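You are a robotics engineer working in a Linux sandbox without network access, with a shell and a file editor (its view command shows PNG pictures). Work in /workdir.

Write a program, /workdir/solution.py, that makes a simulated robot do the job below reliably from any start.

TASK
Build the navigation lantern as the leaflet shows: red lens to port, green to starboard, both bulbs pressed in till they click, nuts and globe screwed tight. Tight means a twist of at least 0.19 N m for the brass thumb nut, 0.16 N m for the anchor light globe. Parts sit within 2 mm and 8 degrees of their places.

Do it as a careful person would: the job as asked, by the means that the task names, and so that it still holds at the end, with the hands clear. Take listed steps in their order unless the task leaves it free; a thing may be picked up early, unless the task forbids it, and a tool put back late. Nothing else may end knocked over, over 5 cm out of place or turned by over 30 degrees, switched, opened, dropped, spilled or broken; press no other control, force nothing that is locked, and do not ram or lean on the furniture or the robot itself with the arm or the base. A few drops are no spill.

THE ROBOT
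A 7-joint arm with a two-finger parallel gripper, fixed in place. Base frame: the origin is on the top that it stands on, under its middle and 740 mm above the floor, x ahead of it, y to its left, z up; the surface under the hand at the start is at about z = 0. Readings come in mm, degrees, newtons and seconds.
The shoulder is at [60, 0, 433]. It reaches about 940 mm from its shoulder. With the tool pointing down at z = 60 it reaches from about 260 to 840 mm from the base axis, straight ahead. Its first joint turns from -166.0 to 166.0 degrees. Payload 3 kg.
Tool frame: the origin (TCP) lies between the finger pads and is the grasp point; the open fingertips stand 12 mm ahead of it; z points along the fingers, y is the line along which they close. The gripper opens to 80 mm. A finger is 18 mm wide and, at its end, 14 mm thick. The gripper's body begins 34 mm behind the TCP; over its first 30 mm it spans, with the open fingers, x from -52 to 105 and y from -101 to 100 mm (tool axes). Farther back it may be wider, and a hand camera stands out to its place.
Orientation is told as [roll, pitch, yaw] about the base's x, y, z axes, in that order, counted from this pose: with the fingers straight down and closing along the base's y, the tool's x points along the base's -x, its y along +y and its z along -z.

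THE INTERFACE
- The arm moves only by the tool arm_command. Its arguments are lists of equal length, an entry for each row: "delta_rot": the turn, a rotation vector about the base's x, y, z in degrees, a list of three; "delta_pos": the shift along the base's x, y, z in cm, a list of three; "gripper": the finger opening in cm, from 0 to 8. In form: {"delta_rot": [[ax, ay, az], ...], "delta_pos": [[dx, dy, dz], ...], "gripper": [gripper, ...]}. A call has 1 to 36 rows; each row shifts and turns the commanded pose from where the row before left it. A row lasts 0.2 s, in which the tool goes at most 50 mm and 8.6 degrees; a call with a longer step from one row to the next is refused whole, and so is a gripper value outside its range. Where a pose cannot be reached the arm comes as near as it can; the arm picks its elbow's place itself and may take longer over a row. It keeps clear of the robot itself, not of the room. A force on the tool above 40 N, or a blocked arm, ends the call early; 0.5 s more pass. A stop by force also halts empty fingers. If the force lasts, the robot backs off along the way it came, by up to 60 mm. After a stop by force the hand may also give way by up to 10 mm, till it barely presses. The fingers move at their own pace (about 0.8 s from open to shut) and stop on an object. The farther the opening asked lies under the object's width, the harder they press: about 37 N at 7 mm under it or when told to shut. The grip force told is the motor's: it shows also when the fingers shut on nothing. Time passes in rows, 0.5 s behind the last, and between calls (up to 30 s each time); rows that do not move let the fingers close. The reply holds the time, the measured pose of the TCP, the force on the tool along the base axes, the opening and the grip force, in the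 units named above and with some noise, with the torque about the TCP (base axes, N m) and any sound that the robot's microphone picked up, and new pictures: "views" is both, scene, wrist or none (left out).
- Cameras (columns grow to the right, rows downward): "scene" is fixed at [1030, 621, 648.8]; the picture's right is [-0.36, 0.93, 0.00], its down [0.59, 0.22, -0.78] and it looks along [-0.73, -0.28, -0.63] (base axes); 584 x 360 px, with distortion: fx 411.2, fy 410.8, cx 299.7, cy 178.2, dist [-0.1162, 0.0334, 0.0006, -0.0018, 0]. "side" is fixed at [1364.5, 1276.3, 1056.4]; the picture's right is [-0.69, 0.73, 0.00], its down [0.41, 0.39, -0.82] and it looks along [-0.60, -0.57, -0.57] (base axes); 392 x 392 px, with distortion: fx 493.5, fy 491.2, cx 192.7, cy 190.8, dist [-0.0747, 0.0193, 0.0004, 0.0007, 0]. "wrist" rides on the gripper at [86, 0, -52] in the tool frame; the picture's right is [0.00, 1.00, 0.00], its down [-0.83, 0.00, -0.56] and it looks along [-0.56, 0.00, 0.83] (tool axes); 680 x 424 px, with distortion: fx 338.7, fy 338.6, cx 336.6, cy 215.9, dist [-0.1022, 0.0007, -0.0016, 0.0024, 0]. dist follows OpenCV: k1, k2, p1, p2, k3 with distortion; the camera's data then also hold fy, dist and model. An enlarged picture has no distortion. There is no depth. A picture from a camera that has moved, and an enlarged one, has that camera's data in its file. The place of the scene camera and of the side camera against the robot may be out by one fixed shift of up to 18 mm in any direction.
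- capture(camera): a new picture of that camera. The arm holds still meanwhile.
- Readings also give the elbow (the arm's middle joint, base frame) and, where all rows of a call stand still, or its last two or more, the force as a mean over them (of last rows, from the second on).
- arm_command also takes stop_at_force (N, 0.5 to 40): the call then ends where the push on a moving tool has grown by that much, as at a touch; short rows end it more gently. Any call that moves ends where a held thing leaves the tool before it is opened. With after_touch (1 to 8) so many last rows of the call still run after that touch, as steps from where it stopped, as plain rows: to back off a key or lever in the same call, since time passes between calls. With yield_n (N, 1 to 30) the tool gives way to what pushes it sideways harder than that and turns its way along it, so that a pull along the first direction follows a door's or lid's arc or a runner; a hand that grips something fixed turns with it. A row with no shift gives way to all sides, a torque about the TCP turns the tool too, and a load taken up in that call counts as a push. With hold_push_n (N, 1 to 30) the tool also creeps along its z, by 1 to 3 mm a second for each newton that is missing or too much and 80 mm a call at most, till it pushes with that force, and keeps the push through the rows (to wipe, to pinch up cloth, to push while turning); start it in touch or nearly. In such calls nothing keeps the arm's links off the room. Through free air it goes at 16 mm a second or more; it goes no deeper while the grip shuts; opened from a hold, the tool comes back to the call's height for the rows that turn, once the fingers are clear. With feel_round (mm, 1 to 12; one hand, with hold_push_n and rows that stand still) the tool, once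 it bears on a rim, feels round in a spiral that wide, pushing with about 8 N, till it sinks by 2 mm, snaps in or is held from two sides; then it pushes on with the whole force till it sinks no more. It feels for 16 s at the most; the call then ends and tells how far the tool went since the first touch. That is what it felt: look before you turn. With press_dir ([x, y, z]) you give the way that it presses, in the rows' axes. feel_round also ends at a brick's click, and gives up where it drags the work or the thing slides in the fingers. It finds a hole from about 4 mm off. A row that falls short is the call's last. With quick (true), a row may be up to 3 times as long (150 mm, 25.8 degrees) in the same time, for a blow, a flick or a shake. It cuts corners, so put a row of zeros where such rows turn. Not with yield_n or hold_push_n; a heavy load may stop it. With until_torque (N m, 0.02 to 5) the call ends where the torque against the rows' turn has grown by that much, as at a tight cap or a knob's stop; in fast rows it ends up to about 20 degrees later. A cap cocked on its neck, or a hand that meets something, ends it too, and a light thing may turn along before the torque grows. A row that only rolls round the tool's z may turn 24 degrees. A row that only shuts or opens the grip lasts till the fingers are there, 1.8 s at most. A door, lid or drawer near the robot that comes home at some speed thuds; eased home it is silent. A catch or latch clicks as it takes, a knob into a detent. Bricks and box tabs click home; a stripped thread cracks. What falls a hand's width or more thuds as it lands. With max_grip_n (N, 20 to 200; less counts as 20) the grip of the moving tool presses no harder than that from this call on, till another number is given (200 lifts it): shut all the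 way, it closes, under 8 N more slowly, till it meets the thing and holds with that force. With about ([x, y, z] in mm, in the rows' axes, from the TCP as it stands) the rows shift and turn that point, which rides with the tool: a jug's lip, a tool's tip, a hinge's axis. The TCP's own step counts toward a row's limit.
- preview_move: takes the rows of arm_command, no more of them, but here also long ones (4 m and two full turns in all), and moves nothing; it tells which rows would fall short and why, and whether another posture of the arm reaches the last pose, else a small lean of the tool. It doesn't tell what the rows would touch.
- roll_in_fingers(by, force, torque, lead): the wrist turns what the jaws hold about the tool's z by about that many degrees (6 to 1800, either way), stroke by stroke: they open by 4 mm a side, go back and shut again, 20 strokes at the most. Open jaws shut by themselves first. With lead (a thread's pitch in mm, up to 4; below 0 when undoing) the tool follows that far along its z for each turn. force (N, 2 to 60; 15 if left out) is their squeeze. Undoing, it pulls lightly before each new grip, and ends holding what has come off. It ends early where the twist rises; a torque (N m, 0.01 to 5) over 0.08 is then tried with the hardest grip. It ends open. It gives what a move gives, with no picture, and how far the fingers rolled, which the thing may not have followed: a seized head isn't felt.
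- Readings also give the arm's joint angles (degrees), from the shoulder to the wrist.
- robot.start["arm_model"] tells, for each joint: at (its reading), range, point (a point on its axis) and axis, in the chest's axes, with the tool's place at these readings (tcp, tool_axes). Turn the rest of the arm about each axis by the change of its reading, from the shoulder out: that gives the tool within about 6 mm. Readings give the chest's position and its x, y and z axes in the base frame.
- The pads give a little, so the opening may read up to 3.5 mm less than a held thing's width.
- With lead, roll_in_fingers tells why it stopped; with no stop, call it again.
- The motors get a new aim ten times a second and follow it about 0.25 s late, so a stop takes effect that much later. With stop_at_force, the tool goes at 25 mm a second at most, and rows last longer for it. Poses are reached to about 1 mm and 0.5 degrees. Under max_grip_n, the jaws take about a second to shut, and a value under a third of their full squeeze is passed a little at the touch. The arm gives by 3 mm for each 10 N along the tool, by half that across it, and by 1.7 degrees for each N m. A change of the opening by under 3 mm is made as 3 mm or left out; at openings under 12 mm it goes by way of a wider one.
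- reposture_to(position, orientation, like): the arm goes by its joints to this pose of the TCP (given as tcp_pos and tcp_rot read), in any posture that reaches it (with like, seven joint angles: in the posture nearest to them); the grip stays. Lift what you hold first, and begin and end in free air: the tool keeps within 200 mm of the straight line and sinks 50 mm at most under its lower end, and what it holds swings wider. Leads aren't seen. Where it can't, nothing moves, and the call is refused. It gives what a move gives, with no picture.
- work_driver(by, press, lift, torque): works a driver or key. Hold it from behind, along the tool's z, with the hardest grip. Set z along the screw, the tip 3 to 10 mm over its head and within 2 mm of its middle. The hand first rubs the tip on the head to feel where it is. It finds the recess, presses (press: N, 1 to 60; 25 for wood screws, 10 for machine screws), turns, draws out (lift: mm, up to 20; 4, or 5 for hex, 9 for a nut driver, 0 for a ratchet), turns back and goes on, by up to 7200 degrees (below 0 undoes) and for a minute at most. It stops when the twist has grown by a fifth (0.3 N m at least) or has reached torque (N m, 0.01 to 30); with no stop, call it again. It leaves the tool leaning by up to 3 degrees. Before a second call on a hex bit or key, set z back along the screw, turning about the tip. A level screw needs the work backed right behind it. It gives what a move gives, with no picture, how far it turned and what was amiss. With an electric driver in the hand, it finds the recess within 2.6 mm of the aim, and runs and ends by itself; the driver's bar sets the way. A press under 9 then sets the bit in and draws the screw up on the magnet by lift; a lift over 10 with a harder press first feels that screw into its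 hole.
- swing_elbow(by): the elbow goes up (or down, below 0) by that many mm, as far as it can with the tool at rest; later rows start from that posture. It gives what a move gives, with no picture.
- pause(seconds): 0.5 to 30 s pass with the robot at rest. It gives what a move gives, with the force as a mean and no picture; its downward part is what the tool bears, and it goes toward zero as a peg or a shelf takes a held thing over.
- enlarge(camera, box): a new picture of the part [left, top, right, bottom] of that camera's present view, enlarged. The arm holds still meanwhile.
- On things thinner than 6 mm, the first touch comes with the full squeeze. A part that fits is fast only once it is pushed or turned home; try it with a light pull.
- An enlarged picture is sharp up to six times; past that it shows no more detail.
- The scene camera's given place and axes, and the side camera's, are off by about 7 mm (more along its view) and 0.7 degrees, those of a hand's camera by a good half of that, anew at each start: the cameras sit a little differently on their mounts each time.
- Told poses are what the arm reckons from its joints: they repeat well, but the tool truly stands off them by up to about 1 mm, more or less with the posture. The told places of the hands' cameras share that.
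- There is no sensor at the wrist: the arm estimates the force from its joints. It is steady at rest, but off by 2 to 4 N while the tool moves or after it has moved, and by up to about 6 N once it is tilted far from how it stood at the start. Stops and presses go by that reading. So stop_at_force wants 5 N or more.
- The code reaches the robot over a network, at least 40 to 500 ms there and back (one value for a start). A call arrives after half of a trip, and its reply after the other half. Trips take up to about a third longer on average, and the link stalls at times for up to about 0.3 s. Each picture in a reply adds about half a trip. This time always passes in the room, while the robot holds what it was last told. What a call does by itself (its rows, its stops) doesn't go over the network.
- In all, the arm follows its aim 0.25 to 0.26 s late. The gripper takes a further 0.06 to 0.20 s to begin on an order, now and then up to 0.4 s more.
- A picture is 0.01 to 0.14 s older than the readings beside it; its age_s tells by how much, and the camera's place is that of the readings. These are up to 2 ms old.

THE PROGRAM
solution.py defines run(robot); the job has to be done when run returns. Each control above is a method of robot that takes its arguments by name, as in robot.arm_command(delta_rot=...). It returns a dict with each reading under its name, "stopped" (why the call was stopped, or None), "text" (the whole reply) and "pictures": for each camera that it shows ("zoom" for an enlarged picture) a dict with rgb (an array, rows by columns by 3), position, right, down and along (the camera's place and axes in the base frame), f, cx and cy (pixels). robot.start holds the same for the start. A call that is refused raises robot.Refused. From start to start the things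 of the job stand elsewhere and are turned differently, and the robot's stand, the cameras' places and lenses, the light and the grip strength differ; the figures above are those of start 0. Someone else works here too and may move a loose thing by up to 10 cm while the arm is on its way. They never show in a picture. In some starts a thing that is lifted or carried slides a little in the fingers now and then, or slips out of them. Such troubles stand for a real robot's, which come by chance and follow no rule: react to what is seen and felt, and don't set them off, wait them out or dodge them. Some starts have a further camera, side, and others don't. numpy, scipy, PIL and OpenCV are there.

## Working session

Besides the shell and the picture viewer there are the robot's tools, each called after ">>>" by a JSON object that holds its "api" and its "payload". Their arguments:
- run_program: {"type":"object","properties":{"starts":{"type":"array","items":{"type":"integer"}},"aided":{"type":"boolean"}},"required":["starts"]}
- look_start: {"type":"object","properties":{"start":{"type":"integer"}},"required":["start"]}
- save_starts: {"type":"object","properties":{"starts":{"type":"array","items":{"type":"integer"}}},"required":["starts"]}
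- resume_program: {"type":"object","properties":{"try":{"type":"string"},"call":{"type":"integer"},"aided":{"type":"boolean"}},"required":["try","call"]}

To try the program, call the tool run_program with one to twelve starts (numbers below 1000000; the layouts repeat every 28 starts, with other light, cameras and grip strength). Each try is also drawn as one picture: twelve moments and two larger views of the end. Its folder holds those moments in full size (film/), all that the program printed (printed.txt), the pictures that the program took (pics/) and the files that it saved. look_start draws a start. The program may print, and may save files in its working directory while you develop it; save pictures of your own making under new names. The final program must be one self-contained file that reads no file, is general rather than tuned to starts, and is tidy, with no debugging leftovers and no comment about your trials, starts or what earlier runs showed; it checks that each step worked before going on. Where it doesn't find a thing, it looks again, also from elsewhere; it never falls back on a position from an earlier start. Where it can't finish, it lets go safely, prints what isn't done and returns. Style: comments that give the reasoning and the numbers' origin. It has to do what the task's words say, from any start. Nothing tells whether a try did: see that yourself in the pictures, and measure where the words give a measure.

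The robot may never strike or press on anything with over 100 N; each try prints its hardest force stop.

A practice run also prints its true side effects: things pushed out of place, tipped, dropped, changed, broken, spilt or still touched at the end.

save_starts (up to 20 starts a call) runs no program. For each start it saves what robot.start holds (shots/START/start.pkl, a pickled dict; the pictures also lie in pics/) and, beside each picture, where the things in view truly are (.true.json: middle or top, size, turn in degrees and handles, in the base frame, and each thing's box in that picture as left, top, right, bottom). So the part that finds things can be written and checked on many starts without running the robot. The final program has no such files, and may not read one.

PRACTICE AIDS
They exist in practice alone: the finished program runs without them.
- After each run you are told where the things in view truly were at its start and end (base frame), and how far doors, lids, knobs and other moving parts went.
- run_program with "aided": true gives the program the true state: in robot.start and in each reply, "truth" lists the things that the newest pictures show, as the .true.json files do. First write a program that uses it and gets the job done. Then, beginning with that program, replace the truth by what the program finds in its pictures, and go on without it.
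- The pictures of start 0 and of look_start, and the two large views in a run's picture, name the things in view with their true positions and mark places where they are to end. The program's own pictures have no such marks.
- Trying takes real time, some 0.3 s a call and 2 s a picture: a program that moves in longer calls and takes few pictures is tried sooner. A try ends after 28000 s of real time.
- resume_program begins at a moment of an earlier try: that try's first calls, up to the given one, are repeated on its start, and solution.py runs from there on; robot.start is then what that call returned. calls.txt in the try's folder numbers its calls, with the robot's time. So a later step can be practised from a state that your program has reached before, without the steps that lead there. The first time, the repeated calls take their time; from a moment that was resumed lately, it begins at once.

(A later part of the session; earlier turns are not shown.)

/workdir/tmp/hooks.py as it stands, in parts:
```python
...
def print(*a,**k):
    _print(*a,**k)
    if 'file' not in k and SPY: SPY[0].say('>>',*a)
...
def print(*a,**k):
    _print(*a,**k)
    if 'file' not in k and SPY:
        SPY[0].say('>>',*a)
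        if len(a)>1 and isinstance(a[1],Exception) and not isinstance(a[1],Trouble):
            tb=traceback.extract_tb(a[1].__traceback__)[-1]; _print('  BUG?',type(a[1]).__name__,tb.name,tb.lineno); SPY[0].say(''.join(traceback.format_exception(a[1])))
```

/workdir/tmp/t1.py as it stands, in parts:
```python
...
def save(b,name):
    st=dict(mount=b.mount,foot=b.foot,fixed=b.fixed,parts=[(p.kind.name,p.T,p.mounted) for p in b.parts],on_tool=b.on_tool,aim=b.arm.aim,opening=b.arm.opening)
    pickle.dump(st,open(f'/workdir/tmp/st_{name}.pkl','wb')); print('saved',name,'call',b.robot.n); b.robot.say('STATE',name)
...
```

>>> {"api": "run_program", "payload": {"starts": [111,112,113,114,115,116,117,118,119,120,121,122]}}

```text
start 111: the program ran to its end; ended at 1266 s after 744 calls; force stops 0; side effects: none; picture: runs/046_start111/film.png
truly, at the start (base frame, mm): light screen middle [386.0, 426.0, 32.0], turned 52.0 degrees; light screen middle [605.0, 192.0, 32.0], turned 135.0 degrees; red side lens middle [696.0, 431.0, 32.0], turned -34.0 degrees; white stern lens middle [665.0, 357.0, 32.0], turned -66.0 degrees; green side lens middle [723.0, 216.0, 32.0], turned 118.0 degrees; lantern deck middle [195.0, 231.0, 18.0], turned 180.0 degrees; large lantern bulb middle [551.0, 170.0, 21.0], turned -24.0 degrees; small lantern bulb middle [172.0, 428.0, 18.0], turned 163.0 degrees; brass thumb nut middle [241.0, 341.0, 17.0], turned -8.0 degrees; brass thumb nut middle [173.0, 365.0, 17.0], turned 97.0 degrees; brass thumb nut middle [24.0, 385.0, 17.0], turned 38.0 degrees; anchor light globe middle [44.0, 292.0, 37.0], turned 127.0 degrees
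truly, at the end (base frame, mm): light screen middle [425.0, 292.0, 68.0], turned 22.0 degrees; light screen middle [366.0, 292.0, 68.0], turned 158.0 degrees; red side lens middle [423.0, 262.0, 68.0], turned -34.0 degrees; white stern lens middle [395.0, 309.0, 68.0], turned 90.0 degrees; green side lens middle [368.0, 262.0, 68.0], turned -146.0 degrees; lantern deck middle [395.0, 272.0, 100.0], turned 180.0 degrees; large lantern bulb middle [395.0, 280.0, 65.0], turned 12.0 degrees; small lantern bulb middle [395.0, 280.0, 115.0], turned -23.0 degrees; brass thumb nut middle [395.0, 223.0, 104.0], turned 123.0 degrees; brass thumb nut middle [448.0, 301.0, 103.0], turned 33.0 degrees; brass thumb nut middle [343.0, 302.0, 104.0], turned 170.0 degrees; anchor light globe middle [396.0, 280.0, 124.0], turned 23.0 degrees; lantern foot middle [395.0, 280.0, 58.0], turned 180.0 degrees; lantern kit board middle [395.0, 305.0, 9.0], turned 180.0 degrees; lantern leaflet middle [465.0, 14.0, 133.0], turned -178.0 degrees
truly, parts that move: blue mailer front wall turns from 90 (shut) to 0 (open) degrees: 0 at the start, 0 to 0 on the way, 0 at the end
Done: find the lantern's foot and its parts
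Trouble: stopped on the way up: stopped in row 4: the held thing left the tool; the commanded pose is now the measured one
Done: press the large bulb in
Done: set the port screen in
Done: set the starboard screen in
Done: set the red lens in to port
Done: set the green lens in to starboard
Done: set the stern lens in
Done: put the deck on
Done: put the bow nut on
Done: put the port nut on
Done: put the starboard nut on
Done: tighten the bow nut
Done: tighten the port nut
Done: tighten the starboard nut
Done: tighten the bow nut again, as the deck has settled
Done: tighten the port nut again, as the deck has settled
Done: tighten the starboard nut again, as the deck has settled
Done: press the small bulb in
Done: screw the globe on

start 112: the program ran to its end; ended at 1593 s after 780 calls; force stops 0; side effects: none; picture: runs/046_start112/film.png
truly, at the start (base frame, mm): light screen middle [323.0, 419.0, 32.0], turned 44.0 degrees; light screen middle [545.0, 281.0, 32.0], turned -17.0 degrees; red side lens middle [690.0, 367.0, 32.0], turned 104.0 degrees; white stern lens middle [700.0, 300.0, 32.0], turned -71.0 degrees; green side lens middle [501.0, 441.0, 32.0], turned -69.0 degrees; lantern deck middle [195.0, 231.0, 18.0], turned 180.0 degrees; large lantern bulb middle [426.0, 162.0, 21.0], turned 0.0 degrees; small lantern bulb middle [236.0, 324.0, 18.0], turned -94.0 degrees; brass thumb nut middle [166.0, 343.0, 17.0], turned 10.0 degrees; brass thumb nut middle [261.0, 379.0, 17.0], turned -147.0 degrees; brass thumb nut middle [92.0, 408.0, 17.0], turned 131.0 degrees; anchor light globe middle [13.0, 364.0, 37.0], turned -106.0 degrees; lantern foot middle [395.0, 280.0, 58.0], turned 180.0 degrees; lantern kit board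 middle [395.0, 305.0, 9.0], turned 180.0 degrees
truly, at the end (base frame, mm): light screen middle [424.0, 292.0, 68.0], turned 22.0 degrees; light screen middle [366.0, 292.0, 68.0], turned 158.0 degrees; red side lens middle [422.0, 262.0, 68.0], turned -34.0 degrees; white stern lens middle [395.0, 310.0, 68.0], turned 89.0 degrees; green side lens middle [368.0, 262.0, 68.0], turned -146.0 degrees; lantern deck middle [395.0, 272.0, 100.0], turned 180.0 degrees; large lantern bulb middle [395.0, 280.0, 65.0], turned -119.0 degrees; small lantern bulb middle [395.0, 280.0, 115.0], turned 63.0 degrees; brass thumb nut middle [342.0, 302.0, 104.0], turned 124.0 degrees; brass thumb nut middle [395.0, 223.0, 104.0], turned -17.0 degrees; brass thumb nut middle [448.0, 302.0, 104.0], turned 174.0 degrees; anchor light globe middle [395.0, 280.0, 124.0], turned -119.0 degrees; lantern foot middle [395.0, 280.0, 58.0], turned 180.0 degrees; lantern kit board middle [395.0, 305.0, 9.0], turned 180.0 degrees; lantern leaflet middle [410.0, 17.0, 133.0], turned -179.0 degrees
Done: find the lantern's foot and its parts
Done: press the large bulb in
Trouble: stopped on the way: the held thing left the tool; the commanded pose is now the measured one
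Done: set the port screen in
Done: set the starboard screen in
Done: set the red lens in to port
Done: set the green lens in to starboard
Done: set the stern lens in
Done: put the deck on
Done: put the bow nut on
Trouble: stopped on the way up: stopped in row 4: the held thing left the tool; the commanded pose is now the measured one
Done: put the port nut on
Done: put the starboard nut on
Done: tighten the bow nut
Done: tighten the port nut
Done: tighten the starboard nut
Done: tighten the bow nut again, as the deck has settled
Done: tighten the port nut again, as the deck has settled
Done: tighten the starboard nut again, as the deck has settled
Done: press the small bulb in
Done: screw the globe on

start 113: the program ran to its end; ended at 1405 s after 777 calls; force stops 1, the hardest at 40 N; side effects: none; picture: runs/046_start113/film.png
truly, at the start (base frame, mm): light screen middle [176.0, -470.0, 32.0], turned -18.0 degrees; light screen middle [-6.0, -620.0, 32.0], turned 80.0 degrees; red side lens middle [261.0, -666.0, 32.0], turned 27.0 degrees; white stern lens middle [362.0, -639.0, 32.0], turned 146.0 degrees; green side lens middle [284.0, -802.0, 32.0], turned -144.0 degrees; lantern deck middle [-123.0, -398.0, 18.0], turned 135.0 degrees; large lantern bulb middle [67.0, -690.0, 21.0], turned 25.0 degrees; small lantern bulb middle [-51.0, -311.0, 18.0], turned -130.0 degrees; brass thumb nut middle [74.0, -339.0, 17.0], turned -140.0 degrees; brass thumb nut middle [21.0, -259.0, 17.0], turned -50.0 degrees; brass thumb nut middle [-122.0, -267.0, 17.0], turned -104.0 degrees; anchor light globe middle [-133.0, -170.0, 37.0], turned -99.0 degrees; lantern leaflet middle [-153.0, -691.0, 133.0], turned 135.0 degrees; lantern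 foot middle [53.0, -506.0, 58.0], turned 135.0 degrees; lantern kit board middle [71.0, -488.0, 9.0], turned 135.0 degrees
truly, at the end (base frame, mm): light screen middle [84.0, -510.0, 68.0], turned -13.0 degrees; light screen middle [37.0, -476.0, 68.0], turned 122.0 degrees; red side lens middle [64.0, -533.0, 68.0], turned -70.0 degrees; white stern lens middle [70.0, -480.0, 68.0], turned 54.0 degrees; green side lens middle [20.0, -501.0, 68.0], turned 177.0 degrees; lantern deck middle [48.0, -510.0, 100.0], turned 144.0 degrees; large lantern bulb middle [53.0, -503.0, 65.0], turned 40.0 degrees; small lantern bulb middle [53.0, -503.0, 115.0], turned -62.0 degrees; brass thumb nut middle [109.0, -516.0, 103.0], turned -67.0 degrees; brass thumb nut middle [20.0, -549.0, 104.0], turned 151.0 degrees; brass thumb nut middle [23.0, -455.0, 104.0], turned 157.0 degrees; anchor light globe middle [53.0, -503.0, 124.0], turned -89.0 degrees; lantern foot middle [53.0, -503.0, 58.0], turned 144.0 degrees; lantern kit board middle [71.0, -488.0, 9.0], turned 135.0 degrees; lantern leaflet middle [-153.0, -691.0, 133.0], turned 135.0 degrees
Done: find the lantern's foot and its parts
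Done: press the large bulb in
Done: set the port screen in
Done: set the starboard screen in
Done: set the red lens in to port
Done: set the green lens in to starboard
Done: set the stern lens in
Done: put the deck on
Trouble: the fingers did not shut on the nut
Done: put the bow nut on
Done: put the port nut on
Done: put the starboard nut on
Done: tighten the bow nut
Done: tighten the port nut
Done: tighten the starboard nut
Done: tighten the bow nut again, as the deck has settled
Done: tighten the port nut again, as the deck has settled
Done: tighten the starboard nut again, as the deck has settled
Done: press the small bulb in
Done: screw the globe on

start 114: the program ran to its end; ended at 1595 s after 742 calls; force stops 0; side effects: none; picture: runs/046_start114/film.png
truly, at the start (base frame, mm): light screen middle [176.0, 348.0, 32.0], turned -92.0 degrees; light screen middle [387.0, 597.0, 32.0], turned -33.0 degrees; red side lens middle [258.0, 760.0, 32.0], turned -130.0 degrees; white stern lens middle [148.0, 730.0, 32.0], turned 26.0 degrees; green side lens middle [169.0, 451.0, 32.0], turned 78.0 degrees; lantern deck middle [369.0, 195.0, 18.0], turned -90.0 degrees; large lantern bulb middle [443.0, 512.0, 21.0], turned 155.0 degrees; small lantern bulb middle [395.0, 75.0, 28.0], turned -90.0 degrees; brass thumb nut middle [170.0, 83.0, 17.0], turned -172.0 degrees; brass thumb nut middle [270.0, 203.0, 17.0], turned -85.0 degrees; brass thumb nut middle [278.0, 138.0, 17.0], turned -173.0 degrees; anchor light globe middle [289.0, 33.0, 37.0], turned 134.0 degrees; lantern kit board middle [295.0, 395.0, 9.0], turned -90.0 degrees; lantern foot middle [320.0, 395.0, 58.0], turned -90.0 degrees
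truly, at the end (base frame, mm): light screen middle [308.0, 424.0, 68.0], turned 112.0 degrees; light screen middle [308.0, 365.0, 68.0], turned -112.0 degrees; red side lens middle [337.0, 422.0, 68.0], turned 57.0 degrees; white stern lens middle [290.0, 394.0, 68.0], turned 180.0 degrees; green side lens middle [338.0, 368.0, 68.0], turned -56.0 degrees; lantern deck middle [328.0, 395.0, 100.0], turned -90.0 degrees; large lantern bulb middle [320.0, 395.0, 65.0], turned -162.0 degrees; small lantern bulb middle [319.0, 395.0, 115.0], turned -91.0 degrees; brass thumb nut middle [298.0, 342.0, 104.0], turned 64.0 degrees; brass thumb nut middle [377.0, 395.0, 104.0], turned 94.0 degrees; brass thumb nut middle [298.0, 448.0, 103.0], turned -102.0 degrees; anchor light globe middle [319.0, 395.0, 124.0], turned 160.0 degrees; lantern foot middle [320.0, 395.0, 58.0], turned -90.0 degrees; lantern kit board middle [295.0, 395.0, 9.0], turned -90.0 degrees; lantern leaflet middle [585.0, 380.0, 133.0], turned -89.0 degrees
Done: find the lantern's foot and its parts
Done: press the large bulb in
Done: set the port screen in
Done: set the starboard screen in
Done: set the red lens in to port
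Done: set the green lens in to starboard
Done: set the stern lens in
Done: put the deck on
Done: put the bow nut on
Done: put the port nut on
Trouble: stopped on the way up: stopped in row 4: the held thing left the tool; the commanded pose is now the measured one
Done: put the starboard nut on
Done: tighten the bow nut
Done: tighten the port nut
Done: tighten the starboard nut
Done: tighten the bow nut again, as the deck has settled
Done: tighten the port nut again, as the deck has settled
Done: tighten the starboard nut again, as the deck has settled
Done: press the small bulb in
Done: screw the globe on

start 115: the program ran to its end; ended at 1474 s after 874 calls; force stops 0; side effects: none; picture: runs/046_start115/film.png
truly, at the start (base frame, mm): light screen middle [184.0, -152.0, 32.0], turned 62.0 degrees; light screen middle [452.0, -96.0, 32.0], turned -72.0 degrees; red side lens middle [164.0, 102.0, 32.0], turned -122.0 degrees; white stern lens middle [318.0, 170.0, 32.0], turned -59.0 degrees; green side lens middle [188.0, -70.0, 32.0], turned -144.0 degrees; lantern deck middle [369.0, -405.0, 18.0], turned -90.0 degrees; large lantern bulb middle [307.0, 19.0, 21.0], turned 56.0 degrees; small lantern bulb middle [275.0, -359.0, 18.0], turned 65.0 degrees; brass thumb nut middle [180.0, -377.0, 17.0], turned 178.0 degrees; brass thumb nut middle [164.0, -505.0, 17.0], turned 111.0 degrees; brass thumb nut middle [210.0, -471.0, 17.0], turned -90.0 degrees; anchor light globe middle [277.0, -521.0, 37.0], turned -173.0 degrees; lantern leaflet middle [593.0, -238.0, 133.0], turned -90.0 degrees; lantern foot middle [320.0, -205.0, 58.0], turned -90.0 degrees; lantern kit board middle [295.0, -205.0, 9.0], turned -90.0 degrees
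truly, at the end (base frame, mm): light screen middle [308.0, -176.0, 68.0], turned 113.0 degrees; light screen middle [307.0, -234.0, 68.0], turned -113.0 degrees; red side lens middle [338.0, -179.0, 68.0], turned 56.0 degrees; white stern lens middle [290.0, -205.0, 68.0], turned -180.0 degrees; green side lens middle [338.0, -232.0, 68.0], turned -56.0 degrees; lantern deck middle [328.0, -205.0, 100.0], turned -90.0 degrees; large lantern bulb middle [320.0, -205.0, 65.0], turned -30.0 degrees; small lantern bulb middle [320.0, -205.0, 115.0], turned 55.0 degrees; brass thumb nut middle [377.0, -205.0, 104.0], turned -58.0 degrees; brass thumb nut middle [298.0, -258.0, 104.0], turned 51.0 degrees; brass thumb nut middle [298.0, -152.0, 103.0], turned -68.0 degrees; anchor light globe middle [320.0, -205.0, 124.0], turned -97.0 degrees; lantern foot middle [320.0, -205.0, 58.0], turned -90.0 degrees; lantern kit board middle [295.0, -205.0, 9.0], turned -90.0 degrees; lantern leaflet middle [593.0, -238.0, 133.0], turned -90.0 degrees
Done: find the lantern's foot and its parts
Done: press the large bulb in
Done: set the port screen in
Trouble: stopped on the way up: stopped in row 4: the held thing left the tool; the commanded pose is now the measured one
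Done: set the starboard screen in
Done: set the red lens in to port
Done: set the green lens in to starboard
Done: set the stern lens in
Done: put the deck on
Done: put the bow nut on
Done: put the port nut on
Trouble: stopped on the way: the held thing left the tool; the commanded pose is now the measured one
Done: put the starboard nut on
Done: tighten the bow nut
Done: tighten the port nut
Done: tighten the starboard nut
Done: tighten the bow nut again, as the deck has settled
Done: tighten the port nut again, as the deck has settled
Done: tighten the starboard nut again, as the deck has settled
Done: press the small bulb in
Done: screw the globe on

start 116: the program ran to its end; ended at 1221 s after 735 calls; force stops 0; side effects: none; picture: runs/046_start116/film.png
truly, at the start (base frame, mm): light screen middle [420.0, 450.0, 32.0], turned -21.0 degrees; light screen middle [616.0, 315.0, 32.0], turned 17.0 degrees; red side lens middle [728.0, 413.0, 32.0], turned -40.0 degrees; white stern lens middle [762.0, 292.0, 32.0], turned 168.0 degrees; green side lens middle [648.0, 225.0, 32.0], turned 115.0 degrees; lantern deck middle [195.0, 231.0, 18.0], turned 180.0 degrees; large lantern bulb middle [572.0, 166.0, 21.0], turned 158.0 degrees; small lantern bulb middle [235.0, 394.0, 18.0], turned -163.0 degrees; brass thumb nut middle [186.0, 434.0, 17.0], turned -113.0 degrees; brass thumb nut middle [126.0, 458.0, 17.0], turned 68.0 degrees; brass thumb nut middle [44.0, 385.0, 17.0], turned 28.0 degrees; anchor light globe middle [60.0, 315.0, 37.0], turned 180.0 degrees; lantern foot middle [395.0, 280.0, 58.0], turned 180.0 degrees; lantern kit board middle [395.0, 305.0, 9.0], turned 180.0 degrees; lantern leaflet middle [418.0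, 12.0, 133.0], turned 178.0 degrees
truly, at the end (base frame, mm): light screen middle [424.0, 292.0, 68.0], turned 22.0 degrees; light screen middle [366.0, 292.0, 68.0], turned 157.0 degrees; red side lens middle [421.0, 261.0, 68.0], turned -34.0 degrees; white stern lens middle [396.0, 309.0, 68.0], turned 90.0 degrees; green side lens middle [368.0, 262.0, 68.0], turned -146.0 degrees; lantern deck middle [395.0, 271.0, 100.0], turned -180.0 degrees; large lantern bulb middle [395.0, 280.0, 65.0], turned -176.0 degrees; small lantern bulb middle [395.0, 280.0, 115.0], turned 42.0 degrees; brass thumb nut middle [395.0, 223.0, 104.0], turned 40.0 degrees; brass thumb nut middle [448.0, 301.0, 103.0], turned -8.0 degrees; brass thumb nut middle [342.0, 302.0, 104.0], turned -131.0 degrees; anchor light globe middle [395.0, 280.0, 124.0], turned 90.0 degrees; lantern foot middle [395.0, 280.0, 58.0], turned 180.0 degrees; lantern kit board middle [395.0, 305.0, 9.0], turned 180.0 degrees; lantern leaflet middle [418.0, 12.0, 133.0], turned 178.0 degrees
Done: find the lantern's foot and its parts
Done: press the large bulb in
Done: set the port screen in
Done: set the starboard screen in
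Done: set the red lens in to port
Done: set the green lens in to starboard
Done: set the stern lens in
Done: put the deck on
Done: put the bow nut on
Done: put the port nut on
Done: put the starboard nut on
Done: tighten the bow nut
Done: tighten the port nut
Done: tighten the starboard nut
Done: tighten the bow nut again, as the deck has settled
Done: tighten the port nut again, as the deck has settled
Done: tighten the starboard nut again, as the deck has settled
Done: press the small bulb in
Done: screw the globe on

start 117: the program ran to its end; ended at 1480 s after 835 calls; force stops 0; side effects: none; picture: runs/046_start117/film.png
truly, at the start (base frame, mm): light screen middle [54.0, 543.0, 23.0], turned 34.0 degrees; light screen middle [438.0, 409.0, 32.0], turned -167.0 degrees; red side lens middle [147.0, 669.0, 32.0], turned -143.0 degrees; white stern lens middle [245.0, 661.0, 32.0], turned -109.0 degrees; green side lens middle [382.0, 725.0, 32.0], turned 111.0 degrees; lantern deck middle [369.0, 195.0, 18.0], turned -90.0 degrees; large lantern bulb middle [296.0, 607.0, 21.0], turned -78.0 degrees; small lantern bulb middle [171.0, 155.0, 18.0], turned 60.0 degrees; brass thumb nut middle [164.0, 283.0, 17.0], turned -107.0 degrees; brass thumb nut middle [249.0, 233.0, 17.0], turned -176.0 degrees; brass thumb nut middle [305.0, 39.0, 17.0], turned -19.0 degrees; anchor light globe middle [231.0, 50.0, 37.0], turned -1.0 degrees; lantern kit board middle [295.0, 395.0, 9.0], turned -90.0 degrees; lantern foot middle [320.0, 395.0, 58.0], turned -90.0 degrees
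truly, at the end (base frame, mm): light screen middle [308.0, 366.0, 68.0], turned -113.0 degrees; light screen middle [308.0, 424.0, 68.0], turned 112.0 degrees; red side lens middle [339.0, 421.0, 68.0], turned 56.0 degrees; white stern lens middle [291.0, 395.0, 68.0], turned 180.0 degrees; green side lens middle [339.0, 368.0, 68.0], turned -57.0 degrees; lantern deck middle [328.0, 395.0, 100.0], turned -91.0 degrees; large lantern bulb middle [320.0, 395.0, 65.0], turned -120.0 degrees; small lantern bulb middle [320.0, 395.0, 115.0], turned -6.0 degrees; brass thumb nut middle [299.0, 447.0, 103.0], turned -143.0 degrees; brass thumb nut middle [377.0, 394.0, 104.0], turned -73.0 degrees; brass thumb nut middle [298.0, 342.0, 104.0], turned -128.0 degrees; anchor light globe middle [320.0, 395.0, 124.0], turned 83.0 degrees; lantern foot middle [320.0, 395.0, 58.0], turned -90.0 degrees; lantern kit board middle [295.0, 395.0, 9.0], turned -90.0 degrees; lantern leaflet middle [577.0, 363.0, 133.0], turned -91.0 degrees
truly, parts that move: blue mailer left front ear turns from 90 (shut) to 0 (open) degrees: -0 at the start, -0 to -0 on the way, -0 at the end; blue mailer front wall turns from 90 (shut) to 0 (open) degrees: 0 at the start, 0 to 0 on the way, 0 at the end; blue mailer right front ear turns from 90 (shut) to 0 (open) degrees: -0 at the start, -0 to -0 on the way, -0 at the end
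Done: find the lantern's foot and its parts
Done: press the large bulb in
Done: set the port screen in
Done: set the starboard screen in
Done: set the red lens in to port
Done: set the green lens in to starboard
Done: set the stern lens in
Done: put the deck on
Done: put the bow nut on
Done: put the port nut on
Trouble: stopped on the way up: stopped in row 4: the held thing left the tool; the commanded pose is now the measured one
Trouble: stopped on the way: the held thing left the tool; the commanded pose is now the measured one
Done: put the starboard nut on
Done: tighten the bow nut
Done: tighten the port nut
Done: tighten the starboard nut
Done: tighten the bow nut again, as the deck has settled
Done: tighten the port nut again, as the deck has settled
Done: tighten the starboard nut again, as the deck has settled
Trouble: stopped on the way: row 3 (row 3: the arm would meet the robot's body; short by 21.0 mm and 0.0 degrees)
Done: press the small bulb in
Done: screw the globe on

start 118: the program ran to its end; ended at 1331 s after 707 calls; force stops 0; side effects: none; picture: runs/046_start118/film.png
truly, at the start (base frame, mm): light screen middle [325.0, 392.0, 32.0], turned 31.0 degrees; light screen middle [523.0, 150.0, 32.0], turned -21.0 degrees; red side lens middle [703.0, 415.0, 32.0], turned 64.0 degrees; white stern lens middle [708.0, 326.0, 32.0], turned -73.0 degrees; green side lens middle [626.0, 280.0, 32.0], turned -27.0 degrees; lantern deck middle [195.0, 231.0, 18.0], turned 180.0 degrees; large lantern bulb middle [595.0, 165.0, 21.0], turned 79.0 degrees; small lantern bulb middle [196.0, 432.0, 18.0], turned 129.0 degrees; brass thumb nut middle [241.0, 415.0, 17.0], turned 168.0 degrees; brass thumb nut middle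 [154.0, 320.0, 17.0], turned -131.0 degrees; brass thumb nut middle [9.0, 399.0, 17.0], turned 51.0 degrees; anchor light globe middle [73.0, 350.0, 37.0], turned 3.0 degrees; lantern leaflet middle [413.0, 8.0, 133.0], turned 177.0 degrees; lantern foot middle [395.0, 280.0, 58.0], turned 180.0 degrees; lantern kit board middle [395.0, 305.0, 9.0], turned 180.0 degrees
truly, at the end (base frame, mm): light screen middle [425.0, 292.0, 68.0], turned 23.0 degrees; light screen middle [366.0, 292.0, 68.0], turned 157.0 degrees; red side lens middle [423.0, 262.0, 68.0], turned -34.0 degrees; white stern lens middle [395.0, 309.0, 68.0], turned 90.0 degrees; green side lens middle [369.0, 262.0, 68.0], turned -146.0 degrees; lantern deck middle [396.0, 271.0, 100.0], turned -180.0 degrees; large lantern bulb middle [395.0, 280.0, 65.0], turned 99.0 degrees; small lantern bulb middle [396.0, 279.0, 115.0], turned 39.0 degrees; brass thumb nut middle [395.0, 223.0, 104.0], turned -128.0 degrees; brass thumb nut middle [448.0, 302.0, 103.0], turned 168.0 degrees; brass thumb nut middle [343.0, 302.0, 104.0], turned 171.0 degrees; anchor light globe middle [396.0, 279.0, 124.0], turned -83.0 degrees; lantern foot middle [395.0, 280.0, 58.0], turned 180.0 degrees; lantern kit board middle [395.0, 305.0, 9.0], turned 180.0 degrees; lantern leaflet middle [413.0, 8.0, 133.0], turned 177.0 degrees
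Done: find the lantern's foot and its parts
Done: press the large bulb in
Done: set the port screen in
Done: set the starboard screen in
Done: set the red lens in to port
Done: set the green lens in to starboard
Done: set the stern lens in
Done: put the deck on
Done: put the bow nut on
Done: put the port nut on
Done: put the starboard nut on
Done: tighten the bow nut
Done: tighten the port nut
Done: tighten the starboard nut
Done: tighten the bow nut again, as the deck has settled
Done: tighten the port nut again, as the deck has settled
Done: tighten the starboard nut again, as the deck has settled
Done: press the small bulb in
Done: screw the globe on

start 119: the program ran to its end; ended at 1500 s after 793 calls; force stops 0; side effects: none; picture: runs/046_start119/film.png
truly, at the start (base frame, mm): light screen middle [406.0, 133.0, 32.0], turned -171.0 degrees; light screen middle [669.0, 178.0, 32.0], turned -104.0 degrees; red side lens middle [754.0, 285.0, 32.0], turned -143.0 degrees; white stern lens middle [523.0, 428.0, 23.0], turned 142.0 degrees; green side lens middle [489.0, 331.0, 28.0], turned -130.0 degrees; lantern deck middle [398.0, -123.0, 18.0], turned -135.0 degrees; large lantern bulb middle [638.0, 116.0, 21.0], turned -133.0 degrees; small lantern bulb middle [353.0, -41.0, 18.0], turned 89.0 degrees; brass thumb nut middle [267.0, 44.0, 17.0], turned 178.0 degrees; brass thumb nut middle [331.0, 10.0, 17.0], turned 21.0 degrees; brass thumb nut middle [240.0, -57.0, 17.0], turned -135.0 degrees; anchor light globe middle [208.0, -153.0, 37.0], turned -117.0 degrees
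truly, at the end (base frame, mm): light screen middle [518.0, 81.0, 68.0], turned 67.0 degrees; light screen middle [477.0, 40.0, 68.0], turned -158.0 degrees; red side lens middle [538.0, 58.0, 68.0], turned 11.0 degrees; white stern lens middle [485.0, 74.0, 68.0], turned 135.0 degrees; green side lens middle [500.0, 21.0, 68.0], turned -101.0 degrees; lantern deck middle [513.0, 46.0, 100.0], turned -135.0 degrees; large lantern bulb middle [506.0, 52.0, 65.0], turned -77.0 degrees; small lantern bulb middle [507.0, 53.0, 115.0], turned 56.0 degrees; brass thumb nut middle [528.0, 105.0, 103.0], turned -141.0 degrees; brass thumb nut middle [546.0, 12.0, 104.0], turned 117.0 degrees; brass thumb nut middle [453.0, 31.0, 104.0], turned 154.0 degrees; anchor light globe middle [507.0, 53.0, 124.0], turned -31.0 degrees; lantern foot middle [506.0, 52.0, 58.0], turned -135.0 degrees; lantern kit board middle [488.0, 71.0, 9.0], turned -135.0 degrees; lantern leaflet middle [705.0, -131.0, 133.0], turned -133.0 degrees
Done: find the lantern's foot and its parts
Done: press the large bulb in
Done: set the port screen in
Done: set the starboard screen in
Done: set the red lens in to port
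Done: set the green lens in to starboard
Done: set the stern lens in
Done: put the deck on
Done: put the bow nut on
Done: put the port nut on
Done: put the starboard nut on
Done: tighten the bow nut
Done: tighten the port nut
Done: tighten the starboard nut
Done: tighten the bow nut again, as the deck has settled
Done: tighten the port nut again, as the deck has settled
Done: tighten the starboard nut again, as the deck has settled
Done: press the small bulb in
Done: screw the globe on

start 120: the program ran to its end; ended at 1308 s after 724 calls; force stops 0; side effects: none; picture: runs/046_start120/film.png
truly, at the start (base frame, mm): light screen middle [428.0, 465.0, 32.0], turned -134.0 degrees; light screen middle [591.0, 339.0, 32.0], turned 165.0 degrees; red side lens middle [704.0, 450.0, 32.0], turned 31.0 degrees; white stern lens middle [705.0, 321.0, 32.0], turned -179.0 degrees; green side lens middle [672.0, 205.0, 32.0], turned 180.0 degrees; lantern deck middle [195.0, 231.0, 18.0], turned 180.0 degrees; large lantern bulb middle [597.0, 230.0, 21.0], turned -151.0 degrees; small lantern bulb middle [72.0, 264.0, 18.0], turned 95.0 degrees; brass thumb nut middle [193.0, 378.0, 17.0], turned -154.0 degrees; brass thumb nut middle [223.0, 432.0, 17.0], turned 180.0 degrees; brass thumb nut middle [11.0, 284.0, 17.0], turned -134.0 degrees; anchor light globe middle [0.0, 354.0, 37.0], turned 133.0 degrees; lantern foot middle [395.0, 280.0, 58.0], turned 180.0 degrees; lantern kit board middle [395.0, 305.0, 9.0], turned 180.0 degrees
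truly, at the end (base frame, mm): light screen middle [366.0, 292.0, 68.0], turned 158.0 degrees; light screen middle [424.0, 292.0, 68.0], turned 22.0 degrees; red side lens middle [422.0, 262.0, 68.0], turned -34.0 degrees; white stern lens middle [396.0, 309.0, 68.0], turned 90.0 degrees; green side lens middle [368.0, 262.0, 68.0], turned -146.0 degrees; lantern deck middle [394.0, 271.0, 100.0], turned -180.0 degrees; large lantern bulb middle [395.0, 280.0, 65.0], turned 86.0 degrees; small lantern bulb middle [394.0, 280.0, 115.0], turned 49.0 degrees; brass thumb nut middle [395.0, 223.0, 104.0], turned -20.0 degrees; brass thumb nut middle [448.0, 302.0, 103.0], turned 177.0 degrees; brass thumb nut middle [342.0, 302.0, 104.0], turned -1.0 degrees; anchor light globe middle [395.0, 280.0, 124.0], turned 7.0 degrees; lantern foot middle [395.0, 280.0, 58.0], turned 180.0 degrees; lantern kit board middle [395.0, 305.0, 9.0], turned 180.0 degrees; lantern leaflet middle [441.0, 14.0, 133.0], turned 179.0 degrees
Done: find the lantern's foot and its parts
Done: press the large bulb in
Done: set the port screen in
Done: set the starboard screen in
Done: set the red lens in to port
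Done: set the green lens in to starboard
Done: set the stern lens in
Done: put the deck on
Done: put the bow nut on
Done: put the port nut on
Done: put the starboard nut on
Done: tighten the bow nut
Done: tighten the port nut
Done: tighten the starboard nut
Done: tighten the bow nut again, as the deck has settled
Done: tighten the port nut again, as the deck has settled
Done: tighten the starboard nut again, as the deck has settled
Done: press the small bulb in
Done: screw the globe on

start 121: the program ran to its end; ended at 2119 s after 1078 calls; force stops 0; side effects: none; picture: runs/046_start121/film.png
truly, at the start (base frame, mm): light screen middle [627.0, 517.0, 6.0], turned -25.0 degrees; light screen middle [399.0, 146.0, 32.0], turned 150.0 degrees; red side lens middle [667.0, 440.0, 32.0], turned -8.0 degrees; white stern lens middle [749.0, 300.0, 32.0], turned -104.0 degrees; green side lens middle [746.0, 229.0, 32.0], turned 7.0 degrees; lantern deck middle [195.0, 231.0, 18.0], turned 180.0 degrees; large lantern bulb middle [536.0, 348.0, 21.0], turned 143.0 degrees; small lantern bulb middle [248.0, 351.0, 18.0], turned 77.0 degrees; brass thumb nut middle [251.0, 449.0, 17.0], turned 156.0 degrees; brass thumb nut middle [81.0, 434.0, 17.0], turned 164.0 degrees; brass thumb nut middle [138.0, 409.0, 17.0], turned -147.0 degrees; anchor light globe middle [54.0, 343.0, 37.0], turned -144.0 degrees; lantern foot middle [395.0, 280.0, 58.0], turned 180.0 degrees; lantern kit board middle [395.0, 305.0, 9.0], turned 180.0 degrees
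truly, at the end (base frame, mm): light screen middle [366.0, 291.0, 68.0], turned 157.0 degrees; light screen middle [424.0, 291.0, 68.0], turned 22.0 degrees; red side lens middle [422.0, 261.0, 68.0], turned -34.0 degrees; white stern lens middle [395.0, 308.0, 68.0], turned 90.0 degrees; green side lens middle [368.0, 261.0, 68.0], turned -146.0 degrees; lantern deck middle [396.0, 270.0, 100.0], turned 180.0 degrees; large lantern bulb middle [395.0, 279.0, 65.0], turned 145.0 degrees; small lantern bulb middle [396.0, 279.0, 115.0], turned 47.0 degrees; brass thumb nut middle [395.0, 222.0, 104.0], turned -76.0 degrees; brass thumb nut middle [343.0, 301.0, 104.0], turned -62.0 degrees; brass thumb nut middle [448.0, 301.0, 103.0], turned 156.0 degrees; anchor light globe middle [396.0, 279.0, 124.0], turned -142.0 degrees; lantern foot middle [395.0, 279.0, 58.0], turned 180.0 degrees; lantern kit board middle [395.0, 305.0, 9.0], turned 180.0 degrees; lantern leaflet middle [390.0, 15.0, 133.0], turned -179.0 degrees
Done: find the lantern's foot and its parts
Done: press the large bulb in
Trouble: stopped on the way up: stopped in row 4: the held thing left the tool; the commanded pose is now the measured one
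Done: set the port screen in
Done: set the starboard screen in
Done: set the red lens in to port
Trouble: stopped on the way: the held thing left the tool; the commanded pose is now the measured one
Trouble: the green lens never came to stand where it can be taken
Done: set the green lens in to starboard
Done: set the stern lens in
Done: put the deck on
Done: put the bow nut on
Done: put the port nut on
Done: put the starboard nut on
Done: tighten the bow nut
Done: tighten the port nut
Done: tighten the starboard nut
Done: tighten the bow nut again, as the deck has settled
Done: tighten the port nut again, as the deck has settled
Done: tighten the starboard nut again, as the deck has settled
Trouble: the fingers did not shut on the small bulb
Done: press the small bulb in
Done: screw the globe on

start 122: the program ran to its end; ended at 1434 s after 780 calls; force stops 0; side effects: none; picture: runs/046_start122/film.png
truly, at the start (base frame, mm): light screen middle [193.0, -718.0, 32.0], turned 54.0 degrees; light screen middle [16.0, -649.0, 32.0], turned 53.0 degrees; red side lens middle [324.0, -716.0, 32.0], turned 70.0 degrees; white stern lens middle [364.0, -601.0, 32.0], turned -108.0 degrees; green side lens middle [228.0, -768.0, 32.0], turned 80.0 degrees; lantern deck middle [-123.0, -398.0, 18.0], turned 135.0 degrees; large lantern bulb middle [77.0, -709.0, 21.0], turned -65.0 degrees; small lantern bulb middle [-9.0, -322.0, 18.0], turned 101.0 degrees; brass thumb nut middle [48.0, -338.0, 17.0], turned 37.0 degrees; brass thumb nut middle [91.0, -296.0, 17.0], turned 132.0 degrees; brass thumb nut middle [-168.0, -249.0, 17.0], turned 78.0 degrees; anchor light globe middle [-117.0, -180.0, 37.0], turned 156.0 degrees; lantern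 foot middle [53.0, -506.0, 58.0], turned 135.0 degrees; lantern kit board middle [71.0, -488.0, 9.0], turned 135.0 degrees; lantern leaflet middle [-158.0, -676.0, 133.0], turned 134.0 degrees
truly, at the end (base frame, mm): light screen middle [41.0, -476.0, 68.0], turned 113.0 degrees; light screen middle [82.0, -518.0, 68.0], turned -22.0 degrees; red side lens middle [58.0, -537.0, 68.0], turned -79.0 degrees; white stern lens middle [73.0, -485.0, 68.0], turned 45.0 degrees; green side lens middle [21.0, -500.0, 68.0], turned 169.0 degrees; lantern deck middle [48.0, -512.0, 100.0], turned 135.0 degrees; large lantern bulb middle [53.0, -506.0, 65.0], turned -9.0 degrees; small lantern bulb middle [54.0, -506.0, 115.0], turned -31.0 degrees; brass thumb nut middle [13.0, -546.0, 104.0], turned -147.0 degrees; brass thumb nut middle [106.0, -528.0, 103.0], turned -167.0 degrees; brass thumb nut middle [31.0, -453.0, 104.0], turned -57.0 degrees; anchor light globe middle [54.0, -506.0, 124.0], turned -141.0 degrees; lantern foot middle [53.0, -506.0, 58.0], turned 135.0 degrees; lantern kit board middle [71.0, -488.0, 9.0], turned 135.0 degrees; lantern leaflet middle [-158.0, -676.0, 133.0], turned 134.0 degrees
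Done: find the lantern's foot and its parts
Done: press the large bulb in
Done: set the port screen in
Done: set the starboard screen in
Done: set the red lens in to port
Done: set the green lens in to starboard
Done: set the stern lens in
Done: put the deck on
Done: put the bow nut on
Done: put the port nut on
Done: put the starboard nut on
Done: tighten the bow nut
Done: tighten the port nut
Done: tighten the starboard nut
Done: tighten the bow nut again, as the deck has settled
Done: tighten the port nut again, as the deck has settled
Done: tighten the starboard nut again, as the deck has settled
Done: press the small bulb in
Done: screw the globe on
```

```bash
cd /workdir; md5sum solution.py runs/046_start111/solution.py; ls runs/046_start113 runs/046_start113/film; head -5 runs/046_start113/calls.txt; grep -c . runs/046_start113/calls.txt; grep -v -E "^[0-9]+ [0-9.]+ s (arm_command|enlarge|pause|reposture_to|capture|roll_in_fingers)$" runs/046_start113/calls.txt | head -20; cat runs/046_start113/printed.txt | head -30
```

```text
ef53a9b697b30a97e27c1c990aba1456  solution.py
ef53a9b697b30a97e27c1c990aba1456  runs/046_start111/solution.py
runs/046_start113:
calls.txt
film
film.png
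pics
printed.txt
solution.py

runs/046_start113/film:
00_0s.png
01_57s.png
02_116s.png
03_161s.png
04_224s.png
05_309s.png
06_480s.png
07_663s.png
08_822s.png
09_966s.png
10_1191s.png
11_1405s.png
1 8.0 s reposture_to
2 9.1 s pause
3 9.2 s enlarge
4 13.9 s reposture_to
5 15.0 s pause
776
Done: find the lantern's foot and its parts
Done: press the large bulb in
Done: set the port screen in
Done: set the starboard screen in
Done: set the red lens in to port
Done: set the green lens in to starboard
Done: set the stern lens in
Done: put the deck on
Trouble: the fingers did not shut on the nut
Done: put the bow nut on
Done: put the port nut on
Done: put the starboard nut on
Done: tighten the bow nut
Done: tighten the port nut
Done: tighten the starboard nut
Done: tighten the bow nut again, as the deck has settled
Done: tighten the port nut again, as the deck has settled
Done: tighten the starboard nut again, as the deck has settled
Done: press the small bulb in
Done: screw the globe on
```

View /workdir/runs/046_start113/film.png

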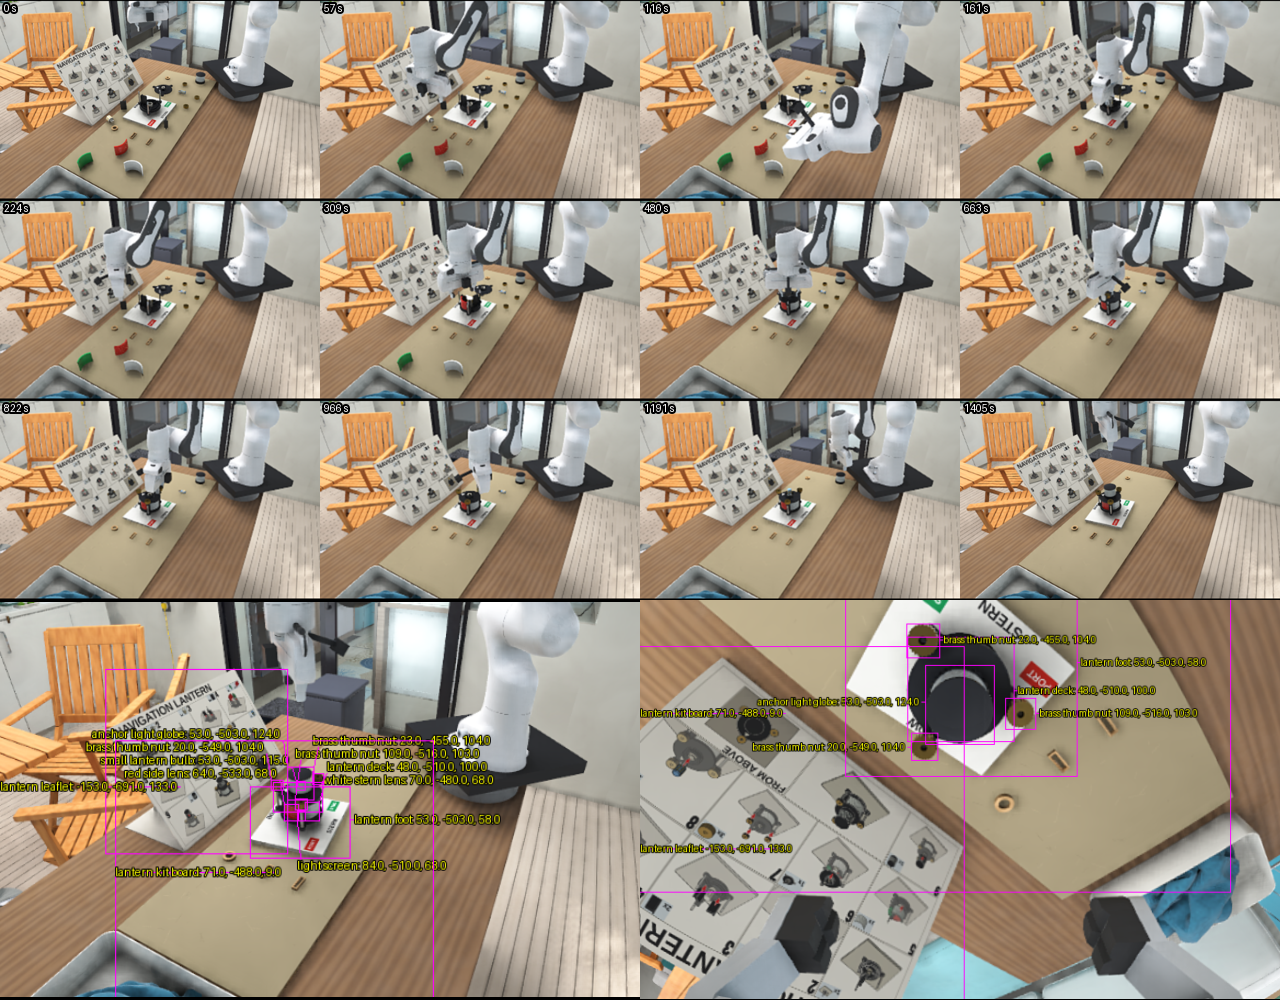

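```bash
cd /workdir; cat > tmp/end046.py <<'E'
import numpy as np
# true end states of run 046: foot (x,y,yaw); screens, red, stern, green, deck (x,y,z,yaw); bulbs, nuts, globe (x,y,z)
D={
111:[(395,280,180),(425,292,68,22),(366,292,68,158),(423,262,68,-34),(395,309,68,90),(368,262,68,-146),(395,272,100,180),(395,280,65),(395,280,115),(395,223,104),(448,301,103),(343,302,104),(396,280,124)],
112:[(395,280,180),(424,292,68,22),(366,292,68,158),(422,262,68,-34),(395,310,68,89),(368,262,68,-146),(395,272,100,180),(395,280,65),(395,280,115),(342,302,104),(395,223,104),(448,302,104),(395,280,124)],
113:[(53,-503,144),(84,-510,68,-13),(37,-476,68,122),(64,-533,68,-70),(70,-480,68,54),(20,-501,68,177),(48,-510,100,144),(53,-503,65),(53,-503,115),(109,-516,103),(20,-549,104),(23,-455,104),(53,-503,124)],
114:[(320,395,-90),(308,424,68,112),(308,365,68,-112),(337,422,68,57),(290,394,68,180),(338,368,68,-56),(328,395,100,-90),(320,395,65),(319,395,115),(298,342,104),(377,395,104),(298,448,103),(319,395,124)],
115:[(320,-205,-90),(308,-176,68,113),(307,-234,68,-113),(338,-179,68,56),(290,-205,68,-180),(338,-232,68,-56),(328,-205,100,-90),(320,-205,65),(320,-205,115),(377,-205,104),(298,-258,104),(298,-152,103),(320,-205,124)],
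116:[(395,280,180),(424,292,68,22),(366,292,68,157),(421,261,68,-34),(396,309,68,90),(368,262,68,-146),(395,271,100,-180),(395,280,65),(395,280,115),(395,223,104),(448,301,103),(342,302,104),(395,280,124)],
117:[(320,395,-90),(308,366,68,-113),(308,424,68,112),(339,421,68,56),(291,395,68,180),(339,368,68,-57),(328,395,100,-91),(320,395,65),(320,395,115),(299,447,103),(377,394,104),(298,342,104),(320,395,124)],
118:[(395,280,180),(425,292,68,23),(366,292,68,157),(423,262,68,-34),(395,309,68,90),(369,262,68,-146),(396,271,100,-180),(395,280,65),(396,279,115),(395,223,104),(448,302,103),(343,302,104),(396,279,124)],
119:[(506,52,-135),(518,81,68,67),(477,40,68,-158),(538,58,68,11),(485,74,68,135),(500,21,68,-101),(513,46,100,-135),(506,52,65),(507,53,115),(528,105,103),(546,12,104),(453,31,104),(507,53,124)],
120:[(395,280,180),(366,292,68,158),(424,292,68,22),(422,262,68,-34),(396,309,68,90),(368,262,68,-146),(394,271,100,-180),(395,280,65),(394,280,115),(395,223,104),(448,302,103),(342,302,104),(395,280,124)],
121:[(395,279,180),(366,291,68,157),(424,291,68,22),(422,261,68,-34),(395,308,68,90),(368,261,68,-146),(396,270,100,180),(395,279,65),(396,279,115),(395,222,104),(343,301,104),(448,301,103),(396,279,124)],
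122:[(53,-506,135),(41,-476,68,113),(82,-518,68,-22),(58,-537,68,-79),(73,-485,68,45),(21,-500,68,169),(48,-512,100,135),(53,-506,65),(54,-506,115),(13,-546,104),(106,-528,103),(31,-453,104),(54,-506,124)]}
wrap=lambda a:(a+180)%360-180
rows={}
for s,(f,*P) in D.items():
    a=np.radians(f[2]); R=np.array([[np.cos(a),np.sin(a)],[-np.sin(a),np.cos(a)]])
    Q=[np.r_[R@(np.array(p[:2])-f[:2]),p[2],wrap(p[3]-f[2]) if len(p)>3 else 0] for p in P]
    Q[0:2]=sorted(Q[0:2],key=lambda q:q[0]); Q[8:11]=sorted(Q[8:11],key=lambda q:q[0]); rows[s]=np.array(Q)
M=np.median(list(rows.values()),0); print(np.round(M,1))
for s,Q in rows.items(): print(s,'max mm %.1f'%np.linalg.norm((Q-M)[:,:3],axis=1).max(),'max deg',abs(wrap((Q-M)[:,3])).max())
E
python tmp/end046.py
python - <<'E'
from PIL import Image
import glob
fs=sorted(glob.glob('/workdir/runs/046_start113/film/*.png')); ims=[Image.open(f) for f in fs]; print(ims[0].size)
W,H=ims[0].size
box=(int(W*.36),int(H*.40),int(W*.58),int(H*.72)); w,h=box[2]-box[0],box[3]-box[1]; k=2.4
M=Image.new('RGB',(int(w*k)*4,int(h*k)*3))
for i,im in enumerate(ims): M.paste(im.crop(box).resize((int(w*k),int(h*k)),Image.LANCZOS),(i%4*int(w*k),i//4*int(h*k)))
M.save('/workdir/tmp/m.png'); print(M.size)
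E
ls runs/046_start113/pics | head -5; ls runs/046_start113/pics | wc -l
```

```text
[[ -29.   -12.    68.  -158. ]
 [  29.   -12.    68.   -22.5]
 [ -26.9   18.    68.   146. ]
 [   0.   -29.    68.   -90. ]
 [  27.    18.    68.    34. ]
 [  -0.     8.3  100.     0. ]
 [   0.     0.    65.     0. ]
 [   0.     0.   115.     0. ]
 [ -53.   -22.   103.     0. ]
 [  -0.    57.   104.     0. ]
 [  53.   -22.   104.     0. ]
 [  -0.     0.   124.     0. ]]
111 max mm 1.1 max deg 0.5
112 max mm 1.0 max deg 1.0
113 max mm 1.0 max deg 1.0
114 max mm 1.4 max deg 1.0
115 max mm 1.0 max deg 1.0
116 max mm 1.4 max deg 0.5
117 max mm 1.4 max deg 1.0
118 max mm 1.4 max deg 1.0
119 max mm 1.6 max deg 0.5
120 max mm 1.2 max deg 0.5
121 max mm 1.2 max deg 0.5
122 max mm 1.5 max deg 1.0
(640, 400)
(1352, 921)
000_scene.json
000_scene.png
000_side.json
000_side.png
000_wrist.json
298
```

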